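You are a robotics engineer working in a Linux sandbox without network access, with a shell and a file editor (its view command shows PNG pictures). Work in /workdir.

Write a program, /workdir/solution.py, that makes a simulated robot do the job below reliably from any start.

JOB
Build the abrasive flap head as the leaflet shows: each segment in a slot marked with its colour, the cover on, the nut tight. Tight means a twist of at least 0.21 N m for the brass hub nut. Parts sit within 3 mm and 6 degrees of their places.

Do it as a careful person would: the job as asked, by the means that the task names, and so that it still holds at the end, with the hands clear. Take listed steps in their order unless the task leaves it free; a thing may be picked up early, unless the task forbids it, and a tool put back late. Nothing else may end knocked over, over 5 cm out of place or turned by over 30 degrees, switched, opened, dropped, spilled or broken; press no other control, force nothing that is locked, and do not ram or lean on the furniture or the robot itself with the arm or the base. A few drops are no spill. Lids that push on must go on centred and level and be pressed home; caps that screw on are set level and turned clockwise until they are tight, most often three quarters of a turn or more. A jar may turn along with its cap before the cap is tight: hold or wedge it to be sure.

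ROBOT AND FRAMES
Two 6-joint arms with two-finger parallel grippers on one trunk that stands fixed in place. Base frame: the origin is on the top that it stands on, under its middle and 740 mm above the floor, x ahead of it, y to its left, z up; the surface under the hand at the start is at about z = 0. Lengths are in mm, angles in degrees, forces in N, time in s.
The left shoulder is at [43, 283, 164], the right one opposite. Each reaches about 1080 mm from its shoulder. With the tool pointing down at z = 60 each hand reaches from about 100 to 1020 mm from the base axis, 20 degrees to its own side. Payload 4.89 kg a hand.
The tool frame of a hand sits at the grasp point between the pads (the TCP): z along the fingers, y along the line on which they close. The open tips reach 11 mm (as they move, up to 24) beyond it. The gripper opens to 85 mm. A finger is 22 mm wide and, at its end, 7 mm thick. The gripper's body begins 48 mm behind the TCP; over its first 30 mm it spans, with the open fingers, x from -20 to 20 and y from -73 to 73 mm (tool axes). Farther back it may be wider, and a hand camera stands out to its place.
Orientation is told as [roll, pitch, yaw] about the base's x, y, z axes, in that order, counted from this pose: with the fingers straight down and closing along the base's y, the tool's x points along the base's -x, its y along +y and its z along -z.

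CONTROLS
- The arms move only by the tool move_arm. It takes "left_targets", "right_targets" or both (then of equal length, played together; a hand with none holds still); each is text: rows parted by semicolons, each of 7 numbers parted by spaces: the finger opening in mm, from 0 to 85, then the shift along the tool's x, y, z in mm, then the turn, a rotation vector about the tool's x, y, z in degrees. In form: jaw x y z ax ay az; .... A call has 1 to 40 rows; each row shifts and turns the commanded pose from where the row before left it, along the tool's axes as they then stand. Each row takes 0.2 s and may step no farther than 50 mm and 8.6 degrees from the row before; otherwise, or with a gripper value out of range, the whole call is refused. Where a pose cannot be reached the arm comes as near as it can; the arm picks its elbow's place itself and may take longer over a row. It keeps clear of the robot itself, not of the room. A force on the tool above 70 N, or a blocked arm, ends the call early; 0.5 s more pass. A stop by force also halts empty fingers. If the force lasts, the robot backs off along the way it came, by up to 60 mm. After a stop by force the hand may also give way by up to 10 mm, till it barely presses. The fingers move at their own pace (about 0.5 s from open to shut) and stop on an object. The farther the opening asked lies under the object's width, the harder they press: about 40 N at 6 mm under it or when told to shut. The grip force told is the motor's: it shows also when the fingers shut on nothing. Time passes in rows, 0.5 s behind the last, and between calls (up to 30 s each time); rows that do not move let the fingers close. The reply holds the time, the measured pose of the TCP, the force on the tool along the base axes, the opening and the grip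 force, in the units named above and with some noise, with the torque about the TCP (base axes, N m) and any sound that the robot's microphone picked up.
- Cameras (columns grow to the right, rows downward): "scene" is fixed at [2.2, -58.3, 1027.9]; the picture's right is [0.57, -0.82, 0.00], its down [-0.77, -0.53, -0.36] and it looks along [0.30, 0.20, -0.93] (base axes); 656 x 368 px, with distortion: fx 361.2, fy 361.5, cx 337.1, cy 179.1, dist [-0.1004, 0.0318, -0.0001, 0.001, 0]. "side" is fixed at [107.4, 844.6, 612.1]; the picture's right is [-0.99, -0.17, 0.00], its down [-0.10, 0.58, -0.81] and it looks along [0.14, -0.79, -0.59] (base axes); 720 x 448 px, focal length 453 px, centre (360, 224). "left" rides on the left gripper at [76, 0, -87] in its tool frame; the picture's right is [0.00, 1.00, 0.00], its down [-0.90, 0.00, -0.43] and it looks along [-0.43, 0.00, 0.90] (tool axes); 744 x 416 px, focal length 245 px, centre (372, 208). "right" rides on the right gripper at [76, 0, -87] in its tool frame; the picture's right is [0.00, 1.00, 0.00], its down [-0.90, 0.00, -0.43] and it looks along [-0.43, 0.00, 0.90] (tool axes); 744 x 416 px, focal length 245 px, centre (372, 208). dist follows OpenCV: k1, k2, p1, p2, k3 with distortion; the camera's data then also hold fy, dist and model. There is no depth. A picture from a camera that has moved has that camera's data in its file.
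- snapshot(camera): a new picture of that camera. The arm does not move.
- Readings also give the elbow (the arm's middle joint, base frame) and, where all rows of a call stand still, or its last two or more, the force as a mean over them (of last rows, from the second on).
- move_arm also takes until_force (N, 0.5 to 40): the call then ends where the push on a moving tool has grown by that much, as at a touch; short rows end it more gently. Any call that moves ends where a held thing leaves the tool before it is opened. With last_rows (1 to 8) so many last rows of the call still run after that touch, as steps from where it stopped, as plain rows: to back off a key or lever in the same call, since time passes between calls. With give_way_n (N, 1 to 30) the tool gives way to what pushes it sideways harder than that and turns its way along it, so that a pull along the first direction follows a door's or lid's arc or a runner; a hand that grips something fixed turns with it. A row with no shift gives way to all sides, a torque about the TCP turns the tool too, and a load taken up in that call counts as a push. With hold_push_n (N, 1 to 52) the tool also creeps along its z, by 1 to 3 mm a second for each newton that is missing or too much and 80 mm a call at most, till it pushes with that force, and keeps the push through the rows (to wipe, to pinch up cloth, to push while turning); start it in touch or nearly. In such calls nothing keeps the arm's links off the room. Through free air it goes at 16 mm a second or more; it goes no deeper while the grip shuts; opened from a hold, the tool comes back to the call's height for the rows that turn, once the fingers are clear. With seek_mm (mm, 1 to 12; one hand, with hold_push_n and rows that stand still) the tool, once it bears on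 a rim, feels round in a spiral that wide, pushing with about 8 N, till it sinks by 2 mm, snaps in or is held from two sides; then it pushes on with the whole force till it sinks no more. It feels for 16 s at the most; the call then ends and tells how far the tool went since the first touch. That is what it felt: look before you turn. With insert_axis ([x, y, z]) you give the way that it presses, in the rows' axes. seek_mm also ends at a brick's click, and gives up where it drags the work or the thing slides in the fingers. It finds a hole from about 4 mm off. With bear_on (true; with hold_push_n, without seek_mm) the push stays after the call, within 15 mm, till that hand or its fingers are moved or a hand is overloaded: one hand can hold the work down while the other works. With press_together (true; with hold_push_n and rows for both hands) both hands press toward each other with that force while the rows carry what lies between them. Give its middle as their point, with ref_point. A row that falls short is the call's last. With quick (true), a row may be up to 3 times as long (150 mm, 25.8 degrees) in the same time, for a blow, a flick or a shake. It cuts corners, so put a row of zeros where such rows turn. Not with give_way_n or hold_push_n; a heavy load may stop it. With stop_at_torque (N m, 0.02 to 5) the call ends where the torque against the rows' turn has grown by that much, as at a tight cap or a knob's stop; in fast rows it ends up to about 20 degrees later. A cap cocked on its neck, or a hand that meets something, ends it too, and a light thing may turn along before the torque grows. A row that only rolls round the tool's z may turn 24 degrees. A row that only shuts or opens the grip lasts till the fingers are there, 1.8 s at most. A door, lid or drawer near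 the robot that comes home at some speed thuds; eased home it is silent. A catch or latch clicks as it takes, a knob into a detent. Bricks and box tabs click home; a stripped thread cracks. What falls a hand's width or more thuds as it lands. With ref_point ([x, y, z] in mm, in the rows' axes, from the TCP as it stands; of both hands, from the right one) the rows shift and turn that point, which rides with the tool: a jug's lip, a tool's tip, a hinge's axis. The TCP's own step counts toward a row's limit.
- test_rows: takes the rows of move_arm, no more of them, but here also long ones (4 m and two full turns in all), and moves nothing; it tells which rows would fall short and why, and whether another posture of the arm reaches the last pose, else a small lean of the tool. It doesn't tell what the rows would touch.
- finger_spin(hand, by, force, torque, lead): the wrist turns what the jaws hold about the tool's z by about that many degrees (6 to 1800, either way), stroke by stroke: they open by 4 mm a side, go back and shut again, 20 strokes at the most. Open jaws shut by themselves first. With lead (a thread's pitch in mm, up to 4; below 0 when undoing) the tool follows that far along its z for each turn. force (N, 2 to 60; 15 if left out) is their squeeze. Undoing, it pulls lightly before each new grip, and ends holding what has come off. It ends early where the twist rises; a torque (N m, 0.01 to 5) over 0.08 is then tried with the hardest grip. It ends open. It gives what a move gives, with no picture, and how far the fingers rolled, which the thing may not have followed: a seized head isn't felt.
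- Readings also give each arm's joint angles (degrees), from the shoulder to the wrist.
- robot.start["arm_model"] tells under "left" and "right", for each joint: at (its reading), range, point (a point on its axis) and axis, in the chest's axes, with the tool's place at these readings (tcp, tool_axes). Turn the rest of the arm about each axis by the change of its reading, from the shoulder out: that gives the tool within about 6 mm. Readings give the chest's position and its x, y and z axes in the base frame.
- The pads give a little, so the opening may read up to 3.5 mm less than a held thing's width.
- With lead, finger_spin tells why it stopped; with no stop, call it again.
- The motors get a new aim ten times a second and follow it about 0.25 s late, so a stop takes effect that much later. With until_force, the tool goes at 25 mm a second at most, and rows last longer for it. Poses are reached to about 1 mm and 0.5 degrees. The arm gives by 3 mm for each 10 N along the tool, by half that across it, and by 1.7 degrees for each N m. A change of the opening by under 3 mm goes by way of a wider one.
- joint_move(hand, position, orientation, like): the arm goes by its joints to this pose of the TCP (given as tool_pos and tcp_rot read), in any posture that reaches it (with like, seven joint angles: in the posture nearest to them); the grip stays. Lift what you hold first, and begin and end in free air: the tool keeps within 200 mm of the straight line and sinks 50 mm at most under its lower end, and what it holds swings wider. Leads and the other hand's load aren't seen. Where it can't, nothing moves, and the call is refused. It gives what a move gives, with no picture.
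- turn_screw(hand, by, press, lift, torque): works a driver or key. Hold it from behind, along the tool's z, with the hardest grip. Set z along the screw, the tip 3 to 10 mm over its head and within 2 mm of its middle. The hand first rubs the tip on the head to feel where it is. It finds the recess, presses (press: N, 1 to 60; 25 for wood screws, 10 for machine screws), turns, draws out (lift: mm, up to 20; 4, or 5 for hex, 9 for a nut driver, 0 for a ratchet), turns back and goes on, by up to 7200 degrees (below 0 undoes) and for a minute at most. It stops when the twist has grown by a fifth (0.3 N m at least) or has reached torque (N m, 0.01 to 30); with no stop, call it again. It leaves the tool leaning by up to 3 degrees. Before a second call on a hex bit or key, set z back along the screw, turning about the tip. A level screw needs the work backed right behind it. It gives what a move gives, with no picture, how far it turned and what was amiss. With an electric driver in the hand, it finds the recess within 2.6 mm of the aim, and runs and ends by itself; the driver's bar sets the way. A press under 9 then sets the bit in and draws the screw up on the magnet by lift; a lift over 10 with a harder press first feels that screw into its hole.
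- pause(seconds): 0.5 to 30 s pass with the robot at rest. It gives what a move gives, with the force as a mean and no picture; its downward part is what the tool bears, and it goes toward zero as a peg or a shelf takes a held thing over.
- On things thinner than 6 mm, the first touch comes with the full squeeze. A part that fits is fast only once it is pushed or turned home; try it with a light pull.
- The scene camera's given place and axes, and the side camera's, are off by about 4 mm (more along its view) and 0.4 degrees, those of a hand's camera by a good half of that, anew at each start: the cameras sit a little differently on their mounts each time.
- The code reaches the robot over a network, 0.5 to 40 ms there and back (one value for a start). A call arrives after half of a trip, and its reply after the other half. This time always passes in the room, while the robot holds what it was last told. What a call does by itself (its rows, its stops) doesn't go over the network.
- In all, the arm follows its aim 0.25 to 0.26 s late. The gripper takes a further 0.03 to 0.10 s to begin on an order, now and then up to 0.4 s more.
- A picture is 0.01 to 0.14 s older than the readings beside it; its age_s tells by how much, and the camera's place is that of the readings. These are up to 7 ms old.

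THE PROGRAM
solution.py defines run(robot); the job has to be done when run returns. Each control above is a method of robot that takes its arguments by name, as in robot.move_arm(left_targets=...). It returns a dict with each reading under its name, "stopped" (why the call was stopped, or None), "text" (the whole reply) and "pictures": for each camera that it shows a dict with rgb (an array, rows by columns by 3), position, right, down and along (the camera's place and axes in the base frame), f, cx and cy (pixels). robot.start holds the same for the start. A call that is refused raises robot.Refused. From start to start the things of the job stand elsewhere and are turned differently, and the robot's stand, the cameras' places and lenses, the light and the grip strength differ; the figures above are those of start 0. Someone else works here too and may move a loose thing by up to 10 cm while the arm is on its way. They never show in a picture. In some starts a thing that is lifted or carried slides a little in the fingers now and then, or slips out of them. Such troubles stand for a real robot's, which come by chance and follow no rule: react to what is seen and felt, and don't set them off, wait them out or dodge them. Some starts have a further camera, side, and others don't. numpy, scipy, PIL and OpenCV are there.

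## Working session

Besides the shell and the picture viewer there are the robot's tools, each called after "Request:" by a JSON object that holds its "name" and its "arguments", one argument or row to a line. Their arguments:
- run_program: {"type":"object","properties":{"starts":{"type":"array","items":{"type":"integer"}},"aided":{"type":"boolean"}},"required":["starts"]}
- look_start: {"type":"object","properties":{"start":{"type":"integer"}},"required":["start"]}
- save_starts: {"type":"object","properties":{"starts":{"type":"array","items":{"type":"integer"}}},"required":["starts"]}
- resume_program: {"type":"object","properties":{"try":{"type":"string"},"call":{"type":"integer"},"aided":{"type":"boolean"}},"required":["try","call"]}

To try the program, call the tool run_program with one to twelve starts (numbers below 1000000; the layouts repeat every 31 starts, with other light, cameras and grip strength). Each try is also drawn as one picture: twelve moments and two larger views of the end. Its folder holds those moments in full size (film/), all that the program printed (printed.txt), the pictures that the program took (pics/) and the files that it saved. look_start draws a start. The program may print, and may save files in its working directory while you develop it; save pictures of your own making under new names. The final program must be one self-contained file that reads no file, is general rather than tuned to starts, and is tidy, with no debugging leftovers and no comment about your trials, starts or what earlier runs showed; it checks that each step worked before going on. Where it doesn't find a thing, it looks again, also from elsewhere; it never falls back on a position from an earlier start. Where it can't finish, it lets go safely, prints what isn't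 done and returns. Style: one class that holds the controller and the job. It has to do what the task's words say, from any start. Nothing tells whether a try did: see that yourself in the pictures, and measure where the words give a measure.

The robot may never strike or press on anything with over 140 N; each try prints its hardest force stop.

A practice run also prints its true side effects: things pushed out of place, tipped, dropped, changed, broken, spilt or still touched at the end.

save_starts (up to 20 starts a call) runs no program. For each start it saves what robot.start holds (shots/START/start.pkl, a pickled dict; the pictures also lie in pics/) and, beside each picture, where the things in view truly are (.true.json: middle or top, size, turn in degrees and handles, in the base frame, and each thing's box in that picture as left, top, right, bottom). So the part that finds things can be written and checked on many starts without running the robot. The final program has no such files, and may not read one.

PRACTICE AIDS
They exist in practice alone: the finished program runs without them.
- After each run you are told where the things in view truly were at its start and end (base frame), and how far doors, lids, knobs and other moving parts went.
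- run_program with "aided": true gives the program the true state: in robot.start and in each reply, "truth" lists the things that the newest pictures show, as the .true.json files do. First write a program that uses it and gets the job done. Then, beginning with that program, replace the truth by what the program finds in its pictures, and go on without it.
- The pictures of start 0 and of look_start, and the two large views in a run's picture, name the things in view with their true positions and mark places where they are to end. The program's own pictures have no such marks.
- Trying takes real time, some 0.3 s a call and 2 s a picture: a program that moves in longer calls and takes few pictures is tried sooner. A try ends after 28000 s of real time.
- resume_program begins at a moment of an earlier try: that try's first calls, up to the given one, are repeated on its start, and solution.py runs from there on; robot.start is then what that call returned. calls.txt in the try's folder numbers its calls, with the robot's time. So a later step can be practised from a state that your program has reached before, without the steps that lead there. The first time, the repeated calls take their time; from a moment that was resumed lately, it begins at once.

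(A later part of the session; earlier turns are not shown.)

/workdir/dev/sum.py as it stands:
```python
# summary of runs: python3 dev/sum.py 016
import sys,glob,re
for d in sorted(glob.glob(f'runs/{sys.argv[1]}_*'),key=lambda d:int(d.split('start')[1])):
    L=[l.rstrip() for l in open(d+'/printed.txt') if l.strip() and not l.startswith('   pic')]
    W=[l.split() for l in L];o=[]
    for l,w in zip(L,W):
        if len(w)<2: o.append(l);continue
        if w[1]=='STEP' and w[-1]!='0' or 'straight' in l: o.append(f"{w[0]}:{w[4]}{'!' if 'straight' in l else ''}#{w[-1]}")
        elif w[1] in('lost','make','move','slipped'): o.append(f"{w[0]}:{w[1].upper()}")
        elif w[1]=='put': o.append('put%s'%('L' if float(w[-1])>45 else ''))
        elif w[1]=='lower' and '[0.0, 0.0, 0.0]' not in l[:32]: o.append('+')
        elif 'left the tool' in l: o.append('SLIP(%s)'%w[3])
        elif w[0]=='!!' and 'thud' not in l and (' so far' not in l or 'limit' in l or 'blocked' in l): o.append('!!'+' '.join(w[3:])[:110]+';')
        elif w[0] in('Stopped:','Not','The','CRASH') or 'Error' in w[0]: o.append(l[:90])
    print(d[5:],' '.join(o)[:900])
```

Request:
{"name": "run_program", "arguments": {
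  "starts": [125,126,127,129,130,132,139,141,145,147]
}}

```text
start 125: the program ran to its end; ended at 1004 s after 617 calls; force stops 0; side effects: none; picture: runs/041_start125/film.png
truly, at the start (base frame, mm): slotted hub middle [297.0, -46.0, 40.0], turned -96.0 degrees; coarse abrasive segment middle [156.0, 328.0, 6.0], turned 43.0 degrees; medium abrasive segment middle [131.0, -78.0, 20.0], turned 39.0 degrees; fine abrasive segment middle [314.0, 286.0, 20.0], turned 12.0 degrees; coarse abrasive segment middle [343.0, -244.0, 20.0], turned -16.0 degrees; medium abrasive segment middle [133.0, 157.0, 20.0], turned 33.0 degrees; fine abrasive segment middle [186.0, 105.0, 20.0], turned -34.0 degrees; coarse abrasive segment middle [341.0, 109.0, 20.0], turned -148.0 degrees; medium abrasive segment middle [140.0, -303.0, 20.0], turned 51.0 degrees; fine abrasive segment middle [269.0, -339.0, 20.0], turned 180.0 degrees; hub cover middle [437.0, -187.0, 8.0], turned 162.0 degrees; brass hub nut middle [205.0, 459.0, 9.0], turned -65.0 degrees; flap head leaflet middle [547.0, 108.0, 133.0], turned -70.0 degrees; ribbed block middle [237.0, -246.0, 10.0], turned -87.0 degrees; ribbed block middle [230.0, 260.0, 10.0], turned -90.0 degrees
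truly, at the end (base frame, mm): slotted hub middle [299.0, -42.0, 40.0], turned -124.0 degrees; coarse abrasive segment middle [339.0, -23.0, 30.0], turned 26.0 degrees; medium abrasive segment middle [325.0, -77.0, 30.0], turned -53.0 degrees; fine abrasive segment middle [342.0, -53.0, 30.0], turned -14.0 degrees; coarse abrasive segment middle [297.0, -86.0, 30.0], turned -93.0 degrees; medium abrasive segment middle [317.0, -2.0, 30.0], turned 65.0 degrees; fine abrasive segment middle [268.0, -73.0, 30.0], turned -136.0 degrees; coarse abrasive segment middle [263.0, -17.0, 30.0], turned 146.0 degrees; medium abrasive segment middle [256.0, -46.0, 30.0], turned -176.0 degrees; fine abrasive segment middle [288.0, 0.0, 30.0], turned 105.0 degrees; hub cover middle [300.0, -42.0, 58.0], turned -51.0 degrees; brass hub nut middle [299.0, -42.0, 75.0], turned 116.0 degrees

start 126: the program ran to its end; ended at 1291 s after 745 calls; force stops 0; side effects: none; picture: runs/041_start126/film.png
truly, at the start (base frame, mm): slotted hub middle [366.0, -321.0, 40.0], turned 53.0 degrees; coarse abrasive segment middle [61.0, 87.0, 6.0], turned 52.0 degrees; medium abrasive segment middle [326.0, 269.0, 20.0], turned -24.0 degrees; fine abrasive segment middle [249.0, 333.0, 20.0], turned -49.0 degrees; coarse abrasive segment middle [140.0, -259.0, 20.0], turned 44.0 degrees; medium abrasive segment middle [212.0, -181.0, 20.0], turned -174.0 degrees; fine abrasive segment middle [357.0, 31.0, 20.0], turned -179.0 degrees; coarse abrasive segment middle [372.0, 126.0, 20.0], turned 110.0 degrees; medium abrasive segment middle [146.0, -89.0, 20.0], turned -174.0 degrees; fine abrasive segment middle [214.0, -462.0, 6.0], turned 130.0 degrees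; hub cover middle [410.0, -133.0, 8.0], turned -28.0 degrees; brass hub nut middle [316.0, 201.0, 9.0], turned 82.0 degrees; flap head leaflet middle [576.0, -156.0, 133.0], turned -93.0 degrees; ribbed block middle [228.0, -342.0, 10.0], turned -96.0 degrees; ribbed block middle [158.0, 162.0, 10.0], turned -106.0 degrees
truly, at the end (base frame, mm): slotted hub middle [365.0, -322.0, 40.0], turned 24.0 degrees; coarse abrasive segment middle [320.0, -317.0, 30.0], turned 175.0 degrees; medium abrasive segment middle [404.0, -342.0, 30.0], turned -30.0 degrees; fine abrasive segment middle [353.0, -364.0, 30.0], turned -107.0 degrees; coarse abrasive segment middle [392.0, -287.0, 30.0], turned 51.0 degrees; medium abrasive segment middle [328.0, -345.0, 30.0], turned -148.0 degrees; fine abrasive segment middle [408.0, -312.0, 30.0], turned 13.0 degrees; coarse abrasive segment middle [381.0, -362.0, 30.0], turned -68.0 degrees; medium abrasive segment middle [363.0, -278.0, 30.0], turned 93.0 degrees; fine abrasive segment middle [334.0, -291.0, 30.0], turned 137.0 degrees; hub cover middle [365.0, -321.0, 58.0], turned 167.0 degrees; brass hub nut middle [365.0, -322.0, 75.0], turned 52.0 degrees

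start 127: the program ran to its end; ended at 969 s after 560 calls; force stops 0; side effects: none; picture: runs/041_start127/film.png
truly, at the start (base frame, mm): slotted hub middle [383.0, 4.0, 40.0], turned 92.0 degrees; coarse abrasive segment middle [208.0, 398.0, 20.0], turned -4.0 degrees; medium abrasive segment middle [412.0, 192.0, 20.0], turned 45.0 degrees; fine abrasive segment middle [167.0, 83.0, 12.0], turned 140.0 degrees; coarse abrasive segment middle [437.0, -103.0, 20.0], turned -105.0 degrees; medium abrasive segment middle [363.0, 168.0, 20.0], turned 68.0 degrees; fine abrasive segment middle [343.0, -291.0, 20.0], turned 117.0 degrees; coarse abrasive segment middle [299.0, 421.0, 20.0], turned 153.0 degrees; medium abrasive segment middle [150.0, -54.0, 20.0], turned -137.0 degrees; fine abrasive segment middle [133.0, -267.0, 20.0], turned 17.0 degrees; hub cover middle [51.0, -91.0, 8.0], turned 84.0 degrees; brass hub nut middle [277.0, 155.0, 9.0], turned 139.0 degrees; flap head leaflet middle [577.0, -25.0, 133.0], turned -94.0 degrees
truly, at the end (base frame, mm): slotted hub middle [382.0, 5.0, 40.0], turned 71.0 degrees; coarse abrasive segment middle [424.0, -10.0, 30.0], turned -19.0 degrees; medium abrasive segment middle [422.0, 20.0, 30.0], turned 21.0 degrees; fine abrasive segment middle [404.0, -32.0, 30.0], turned -59.0 degrees; coarse abrasive segment middle [349.0, -23.0, 30.0], turned -139.0 degrees; medium abrasive segment middle [347.0, 34.0, 30.0], turned 140.0 degrees; fine abrasive segment middle [338.0, 5.0, 30.0], turned -180.0 degrees; coarse abrasive segment middle [374.0, 48.0, 30.0], turned 100.0 degrees; medium abrasive segment middle [374.0, -38.0, 30.0], turned -99.0 degrees; fine abrasive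 segment middle [404.0, 44.0, 30.0], turned 60.0 degrees; hub cover middle [381.0, 6.0, 58.0], turned 171.0 degrees; brass hub nut middle [382.0, 5.0, 75.0], turned 38.0 degrees

start 129: the program ran to its end; ended at 1362 s after 789 calls; force stops 0; side effects: none; picture: runs/041_start129/film.png
truly, at the start (base frame, mm): slotted hub middle [257.0, 48.0, 40.0], turned -99.0 degrees; coarse abrasive segment middle [251.0, 153.0, 20.0], turned -18.0 degrees; medium abrasive segment middle [130.0, -120.0, 20.0], turned 11.0 degrees; fine abrasive segment middle [432.0, 213.0, 20.0], turned -115.0 degrees; coarse abrasive segment middle [298.0, -85.0, 20.0], turned -50.0 degrees; medium abrasive segment middle [167.0, 33.0, 20.0], turned 84.0 degrees; fine abrasive segment middle [402.0, -46.0, 20.0], turned 139.0 degrees; coarse abrasive segment middle [316.0, 404.0, 20.0], turned 154.0 degrees; medium abrasive segment middle [166.0, -281.0, 20.0], turned -32.0 degrees; fine abrasive segment middle [328.0, -299.0, 20.0], turned -155.0 degrees; hub cover middle [402.0, -209.0, 8.0], turned 168.0 degrees; brass hub nut middle [342.0, 262.0, 9.0], turned -131.0 degrees; flap head leaflet middle [569.0, -119.0, 133.0], turned -93.0 degrees
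truly, at the end (base frame, mm): slotted hub middle [260.0, 50.0, 40.0], turned -105.0 degrees; coarse abrasive segment middle [290.0, 82.0, 30.0], turned 49.0 degrees; medium abrasive segment middle [220.0, 32.0, 30.0], turned -157.0 degrees; fine abrasive segment middle [235.0, 86.0, 30.0], turned 125.0 degrees; coarse abrasive segment middle [218.0, 61.0, 30.0], turned 165.0 degrees; medium abrasive segment middle [263.0, 94.0, 30.0], turned 86.0 degrees; fine abrasive segment middle [242.0, 10.0, 30.0], turned -113.0 degrees; coarse abrasive segment middle [272.0, 7.0, 30.0], turned -75.0 degrees; medium abrasive segment middle [297.0, 25.0, 30.0], turned -33.0 degrees; fine abrasive segment middle [304.0, 54.0, 30.0], turned 5.0 degrees; hub cover middle [260.0, 51.0, 58.0], turned -116.0 degrees; brass hub nut middle [260.0, 50.0, 75.0], turned 100.0 degrees

start 130: the program ran to its end; ended at 885 s after 537 calls; force stops 0; side effects: none; picture: runs/041_start130/film.png
truly, at the start (base frame, mm): slotted hub middle [299.0, -153.0, 40.0], turned -88.0 degrees; coarse abrasive segment middle [265.0, 26.0, 20.0], turned 167.0 degrees; medium abrasive segment middle [387.0, 155.0, 20.0], turned -150.0 degrees; fine abrasive segment middle [279.0, 311.0, 20.0], turned 103.0 degrees; coarse abrasive segment middle [414.0, -193.0, 20.0], turned 22.0 degrees; medium abrasive segment middle [324.0, 51.0, 20.0], turned 52.0 degrees; fine abrasive segment middle [316.0, -312.0, 6.0], turned -100.0 degrees; coarse abrasive segment middle [159.0, 278.0, 20.0], turned -131.0 degrees; medium abrasive segment middle [158.0, -53.0, 20.0], turned 154.0 degrees; fine abrasive segment middle [176.0, -203.0, 20.0], turned 1.0 degrees; hub cover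 middle [402.0, -28.0, 8.0], turned -46.0 degrees; brass hub nut middle [447.0, 214.0, 9.0], turned 100.0 degrees; flap head leaflet middle [573.0, -169.0, 133.0], turned -95.0 degrees; ribbed block middle [244.0, -334.0, 10.0], turned -78.0 degrees
truly, at the end (base frame, mm): slotted hub middle [298.0, -151.0, 40.0], turned -94.0 degrees; coarse abrasive segment middle [318.0, -191.0, 30.0], turned -64.0 degrees; medium abrasive segment middle [294.0, -108.0, 30.0], turned 96.0 degrees; fine abrasive segment middle [287.0, -194.0, 30.0], turned -105.0 degrees; coarse abrasive segment middle [255.0, -149.0, 30.0], turned 177.0 degrees; medium abrasive segment middle [263.0, -177.0, 30.0], turned -144.0 degrees; fine abrasive segment middle [341.0, -139.0, 30.0], turned 16.0 degrees; coarse abrasive segment middle [322.0, -115.0, 30.0], turned 57.0 degrees; medium abrasive segment middle [338.0, -169.0, 30.0], turned -24.0 degrees; fine abrasive segment middle [266.0, -121.0, 30.0], turned 137.0 degrees; hub cover middle [298.0, -151.0, 58.0], turned -50.0 degrees; brass hub nut middle [298.0, -151.0, 75.0], turned 59.0 degrees

start 132: the program ran to its end; ended at 917 s after 560 calls; force stops 0; side effects: none; picture: runs/041_start132/film.png
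truly, at the start (base frame, mm): slotted hub middle [263.0, 17.0, 40.0], turned 3.0 degrees; coarse abrasive segment middle [132.0, 110.0, 20.0], turned 71.0 degrees; medium abrasive segment middle [307.0, -89.0, 20.0], turned 82.0 degrees; fine abrasive segment middle [191.0, 288.0, 32.0], turned 170.0 degrees; coarse abrasive segment middle [299.0, -217.0, 20.0], turned -130.0 degrees; medium abrasive segment middle [301.0, 316.0, 20.0], turned -138.0 degrees; fine abrasive segment middle [327.0, 122.0, 20.0], turned -114.0 degrees; coarse abrasive segment middle [326.0, 241.0, 20.0], turned -12.0 degrees; medium abrasive segment middle [167.0, -307.0, 20.0], turned 90.0 degrees; fine abrasive segment middle [355.0, -288.0, 20.0], turned 39.0 degrees; hub cover middle [397.0, -41.0, 8.0], turned -20.0 degrees; brass hub nut middle [139.0, -64.0, 9.0], turned -170.0 degrees; flap head leaflet middle [586.0, -52.0, 133.0], turned -80.0 degrees; ribbed block middle [185.0, 265.0, 10.0], turned -90.0 degrees
truly, at the end (base frame, mm): slotted hub middle [261.0, 16.0, 40.0], turned 2.0 degrees; coarse abrasive segment middle [263.0, -29.0, 30.0], turned -88.0 degrees; medium abrasive segment middle [218.0, 7.0, 30.0], turned -169.0 degrees; fine abrasive segment middle [245.0, 56.0, 30.0], turned 112.0 degrees; coarse abrasive segment middle [298.0, 39.0, 30.0], turned 32.0 degrees; medium abrasive segment middle [275.0, 57.0, 30.0], turned 72.0 degrees; fine abrasive segment middle [305.0, 9.0, 30.0], turned -8.0 degrees; coarse abrasive segment middle [223.0, 37.0, 30.0], turned 151.0 degrees; medium abrasive segment middle [290.0, -17.0, 30.0], turned -48.0 degrees; fine abrasive segment middle [234.0, -20.0, 30.0], turned -128.0 degrees; hub cover middle [261.0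, 15.0, 58.0], turned 42.0 degrees; brass hub nut middle [261.0, 16.0, 75.0], turned 85.0 degrees

start 139: the program ran to its end; ended at 1153 s after 654 calls; force stops 0; side effects: none; picture: runs/041_start139/film.png
truly, at the start (base frame, mm): slotted hub middle [363.0, -173.0, 40.0], turned -57.0 degrees; coarse abrasive segment middle [239.0, 345.0, 20.0], turned -158.0 degrees; medium abrasive segment middle [168.0, -102.0, 20.0], turned -144.0 degrees; fine abrasive segment middle [273.0, 12.0, 20.0], turned 147.0 degrees; coarse abrasive segment middle [282.0, -304.0, 20.0], turned -74.0 degrees; medium abrasive segment middle [88.0, 100.0, 6.0], turned -87.0 degrees; fine abrasive segment middle [375.0, -24.0, 20.0], turned 134.0 degrees; coarse abrasive segment middle [352.0, 228.0, 20.0], turned 161.0 degrees; medium abrasive segment middle [165.0, -308.0, 20.0], turned -173.0 degrees; fine abrasive segment middle [213.0, -190.0, 20.0], turned -34.0 degrees; hub cover middle [380.0, -336.0, 8.0], turned 144.0 degrees; brass hub nut middle [329.0, 68.0, 9.0], turned -133.0 degrees; flap head leaflet middle [580.0, -78.0, 133.0], turned -89.0 degrees; ribbed block middle [230.0, -320.0, 10.0], turned -90.0 degrees
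truly, at the end (base frame, mm): slotted hub middle [362.0, -174.0, 40.0], turned -65.0 degrees; coarse abrasive segment middle [399.0, -199.0, 30.0], turned -34.0 degrees; medium abrasive segment middle [344.0, -213.0, 30.0], turned -115.0 degrees; fine abrasive segment middle [394.0, -143.0, 30.0], turned 44.0 degrees; coarse abrasive segment middle [367.0, -129.0, 30.0], turned 85.0 degrees; medium abrasive segment middle [338.0, -137.0, 30.0], turned 123.0 degrees; fine abrasive segment middle [374.0, -216.0, 30.0], turned -75.0 degrees; coarse abrasive segment middle [323.0, -192.0, 30.0], turned -155.0 degrees; medium abrasive segment middle [406.0, -169.0, 30.0], turned 5.0 degrees; fine abrasive segment middle [320.0, -161.0, 30.0], turned 164.0 degrees; hub cover middle [363.0, -173.0, 58.0], turned 94.0 degrees; brass hub nut middle [362.0, -174.0, 75.0], turned 142.0 degrees

start 141: the program ran to its end; ended at 938 s after 571 calls; force stops 0; side effects: none; picture: runs/041_start141/film.png
truly, at the start (base frame, mm): slotted hub middle [260.0, -90.0, 40.0], turned -90.0 degrees; coarse abrasive segment middle [180.0, -164.0, 20.0], turned -73.0 degrees; medium abrasive segment middle [392.0, 14.0, 20.0], turned 135.0 degrees; fine abrasive segment middle [295.0, 294.0, 20.0], turned -103.0 degrees; coarse abrasive segment middle [274.0, -303.0, 27.0], turned 23.0 degrees; medium abrasive segment middle [390.0, 188.0, 20.0], turned -129.0 degrees; fine abrasive segment middle [261.0, 11.0, 20.0], turned -122.0 degrees; coarse abrasive segment middle [191.0, 263.0, 6.0], turned -33.0 degrees; medium abrasive segment middle [398.0, -170.0, 20.0], turned 179.0 degrees; fine abrasive segment middle [147.0, -283.0, 20.0], turned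 1.0 degrees; hub cover middle [349.0, -364.0, 8.0], turned -63.0 degrees; brass hub nut middle [268.0, -221.0, 9.0], turned 70.0 degrees; flap head leaflet middle [577.0, -32.0, 133.0], turned -79.0 degrees; ribbed block middle [226.0, -357.0, 10.0], turned -90.0 degrees
truly, at the end (base frame, mm): slotted hub middle [263.0, -88.0, 40.0], turned -94.0 degrees; coarse abrasive segment middle [220.0, -85.0, 30.0], turned 176.0 degrees; medium abrasive segment middle [304.0, -106.0, 30.0], turned -24.0 degrees; fine abrasive segment middle [253.0, -132.0, 30.0], turned -103.0 degrees; coarse abrasive segment middle [282.0, -128.0, 30.0], turned -64.0 degrees; medium abrasive segment middle [228.0, -114.0, 30.0], turned -144.0 degrees; fine abrasive segment middle [231.0, -58.0, 30.0], turned 137.0 degrees; coarse abrasive segment middle [288.0, -51.0, 30.0], turned 56.0 degrees; medium abrasive segment middle [259.0, -44.0, 30.0], turned 96.0 degrees; fine abrasive segment middle [306.0, -76.0, 30.0], turned 16.0 degrees; hub cover middle [263.0, -89.0, 58.0], turned 173.0 degrees; brass hub nut middle [263.0, -88.0, 75.0], turned -148.0 degrees

start 145: the program ran to its end; ended at 1115 s after 659 calls; force stops 0; side effects: none; picture: runs/041_start145/film.png
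truly, at the start (base frame, mm): slotted hub middle [167.0, 76.0, 40.0], turned -57.0 degrees; coarse abrasive segment middle [350.0, 364.0, 20.0], turned -16.0 degrees; medium abrasive segment middle [309.0, -39.0, 20.0], turned -80.0 degrees; fine abrasive segment middle [290.0, 523.0, 20.0], turned -88.0 degrees; coarse abrasive segment middle [264.0, 207.0, 20.0], turned -144.0 degrees; medium abrasive segment middle [384.0, 196.0, 20.0], turned 145.0 degrees; fine abrasive segment middle [331.0, 135.0, 20.0], turned 106.0 degrees; coarse abrasive segment middle [158.0, 529.0, 6.0], turned 47.0 degrees; medium abrasive segment middle [87.0, -216.0, 20.0], turned -65.0 degrees; fine abrasive segment middle [349.0, -196.0, 20.0], turned -130.0 degrees; hub cover middle [291.0, -115.0, 8.0], turned 2.0 degrees; brass hub nut middle [374.0, 417.0, 9.0], turned -172.0 degrees; flap head leaflet middle [606.0, 136.0, 133.0], turned -92.0 degrees; ribbed block middle [206.0, 393.0, 10.0], turned -90.0 degrees
truly, at the end (base frame, mm): slotted hub middle [167.0, 77.0, 40.0], turned -85.0 degrees; coarse abrasive segment middle [122.0, 72.0, 30.0], turned -174.0 degrees; medium abrasive segment middle [209.0, 65.0, 30.0], turned -15.0 degrees; fine abrasive segment middle [162.0, 33.0, 30.0], turned -96.0 degrees; coarse abrasive segment middle [185.0, 116.0, 30.0], turned 65.0 degrees; medium abrasive segment middle [134.0, 45.0, 30.0], turned -136.0 degrees; fine abrasive segment middle [206.0, 95.0, 30.0], turned 25.0 degrees; coarse abrasive segment middle [191.0, 41.0, 30.0], turned -56.0 degrees; medium abrasive segment middle [155.0, 118.0, 30.0], turned 106.0 degrees; fine abrasive segment middle [130.0, 101.0, 30.0], turned 146.0 degrees; hub cover middle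 [166.0, 76.0, 58.0], turned 112.0 degrees; brass hub nut middle [167.0, 77.0, 75.0], turned -114.0 degrees

start 147: the program ran to its end; ended at 961 s after 582 calls; force stops 0; side effects: none; picture: runs/041_start147/film.png
truly, at the start (base frame, mm): slotted hub middle [369.0, -104.0, 40.0], turned -158.0 degrees; coarse abrasive segment middle [295.0, 233.0, 20.0], turned 171.0 degrees; medium abrasive segment middle [374.0, 39.0, 20.0], turned 8.0 degrees; fine abrasive segment middle [106.0, 221.0, 6.0], turned 94.0 degrees; coarse abrasive segment middle [231.0, -95.0, 20.0], turned -177.0 degrees; medium abrasive segment middle [322.0, 361.0, 20.0], turned 0.0 degrees; fine abrasive segment middle [346.0, -285.0, 20.0], turned -74.0 degrees; coarse abrasive segment middle [410.0, 99.0, 20.0], turned 150.0 degrees; medium abrasive segment middle [173.0, 1.0, 20.0], turned 117.0 degrees; fine abrasive segment middle [258.0, -235.0, 32.0], turned -8.0 degrees; hub cover middle [136.0, -159.0, 8.0], turned 147.0 degrees; brass hub nut middle [351.0, 91.0, 9.0], turned 8.0 degrees; flap head leaflet middle [607.0, 8.0, 133.0], turned -85.0 degrees
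truly, at the end (base frame, mm): slotted hub middle [369.0, -101.0, 40.0], turned -164.0 degrees; coarse abrasive segment middle [412.0, -111.0, 30.0], turned -14.0 degrees; medium abrasive segment middle [367.0, -145.0, 30.0], turned -93.0 degrees; fine abrasive segment middle [386.0, -61.0, 30.0], turned 67.0 degrees; coarse abrasive segment middle [338.0, -132.0, 30.0], turned -134.0 degrees; medium abrasive segment middle [410.0, -81.0, 30.0], turned 26.0 degrees; fine abrasive segment middle [395.0, -136.0, 30.0], turned -53.0 degrees; coarse abrasive segment middle [357.0, -59.0, 30.0], turned 106.0 degrees; medium abrasive segment middle [333.0, -77.0, 30.0], turned 146.0 degrees; fine abrasive segment middle [326.0, -105.0, 30.0], turned -174.0 degrees; hub cover middle [369.0, -101.0, 58.0], turned -17.0 degrees; brass hub nut middle [369.0, -101.0, 75.0], turned -147.0 degrees
```

```bash
cd /workdir; for d in runs/041_*; do echo "== $d"; grep -E " wring |Not done|Looking again|Stopped|!!|move hub| push " $d/printed.txt | grep -v "held thing left" | tr -d ',' | cut -c1-150; done; python3 dev/sum.py 041 | cut -c1-260
```

```text
== runs/041_start125
986 wring {} 0.40 42.70 [15 20 20 19 4 17 24 15 23 28 33 35 53] 16.70
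== runs/041_start126
Looking again: a part has slipped out of the fingers
Looking again: a part has slipped out of the fingers
1274 wring {} 0.35 41.30 [13 12 12 19 13 19 -17 4 21 28 20 32 35 37] 16.50
== runs/041_start127
952 wring {} 0.34 43.40 [4 12 24 15 17 19 24 35 43] 16.30
== runs/041_start129
Looking again: a part has slipped out of the fingers
Looking again: a part has slipped out of the fingers
Looking again: a part has slipped out of the fingers
1307 wring {} 0.30 20.40 [18 13 21 19 23 26 24 28 36 24 26 25 20 23 20 19 15 9 17 3 6 1 2 13 27 28 33 23 24 20] 20.20
1343 wring {} 0.32 19.10 [19 10 12 11 7 13 1 3 6 16 34 26 26 23 18 20 24 17 22 19 14 10 11 4 14 19 30 32 33 31] 20.90
== runs/041_start130
864 wring {} 0.33 41.80 [11 15 24 18 26 25 27 35 37] 21.70
== runs/041_start132
900 wring {} 0.36 31.50 [12 15 18 22 15 20 13 16 4 9 23 27 28 30 21 39 47] 20.50
== runs/041_start139
Looking again: a part has slipped out of the fingers
1137 wring {} 0.37 33.50 [10 18 17 22 23 31 22 33 34 44] 16.70
== runs/041_start141
919 wring {} 0.33 28.20 [6 5 17 11 16 16 20 23 27 24 25 26 15 22 20 9 3 13 24 32 26 41] 18.00
== runs/041_start145
Looking again: a part has slipped out of the fingers
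1098 wring {} 0.37 33.90 [17 22 21 18 28 28 36 45] 17.60
== runs/041_start147
944 wring {} 0.33 27.30 [15 18 15 21 28 23 25 30 27 35 37] 16.70
041_start125 put 93:red#1 putL 218:red#1 put 282:red#2 put 452:green#1 put 582:blue#1 put 759:nut#1 The flap head is built. The nut took a twist of 0.40 N m.
041_start126 putL 194:red#1 put 259:red#2 putL 515:blue#1 put 631:blue#1 SLIP(706.2) 725:blue#1 putL 774:blue#2 put 834:blue#3 887:cover#1 SLIP(911.2) 930:cover#2 967:green!#3 + + 1208:blue!#1 The flap head is built. The nut took a twist of 0.35 N m.
041_start127 putL 428:blue#1 put 498:blue#2 put 638:blue#1 The flap head is built. The nut took a twist of 0.34 N m.
041_start129 + + + SLIP(186.4) 204:red#1 284:red#2 put 354:red#3 put SLIP(517.9) 534:green#1 putL 581:green#2 put 639:green#3 + SLIP(802.8) 820:blue#1 putL 876:blue#2 put 953:blue#3 + + The flap head is built. The nut took a twist of 0.32 N m.
041_start130 put 198:red#1 + put 498:blue#1 630:nut#1 The flap head is built. The nut took a twist of 0.33 N m.
041_start132 put 105:red#1 196:MAKE 200:red#1 put 333:green#1 put 504:blue#1 669:nut#1 The flap head is built. The nut took a twist of 0.36 N m.
041_start139 put 314:green#1 putL 373:green#2 put 441:green#3 SLIP(749.3) 766:nut#1 putL 840:nut#2 848:nut#3 put 920:nut#4 The flap head is built. The nut took a twist of 0.37 N m.
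041_start141 173:red#1 putL 221:red#2 put 282:red#3 + + + + The flap head is built. The nut took a twist of 0.33 N m.
041_start145 173:red#1 196:red#2 putL 246:red#3 put SLIP(326.5) 343:red#4 putL 384:red#5 put 475:red#6 put 661:green#1 The flap head is built. The nut took a twist of 0.37 N m.
041_start147 + + + + + + 489:blue#1 putL 555:blue#2 put 622:blue#3 + + The flap head is built. The nut took a twist of 0.33 N m.
```

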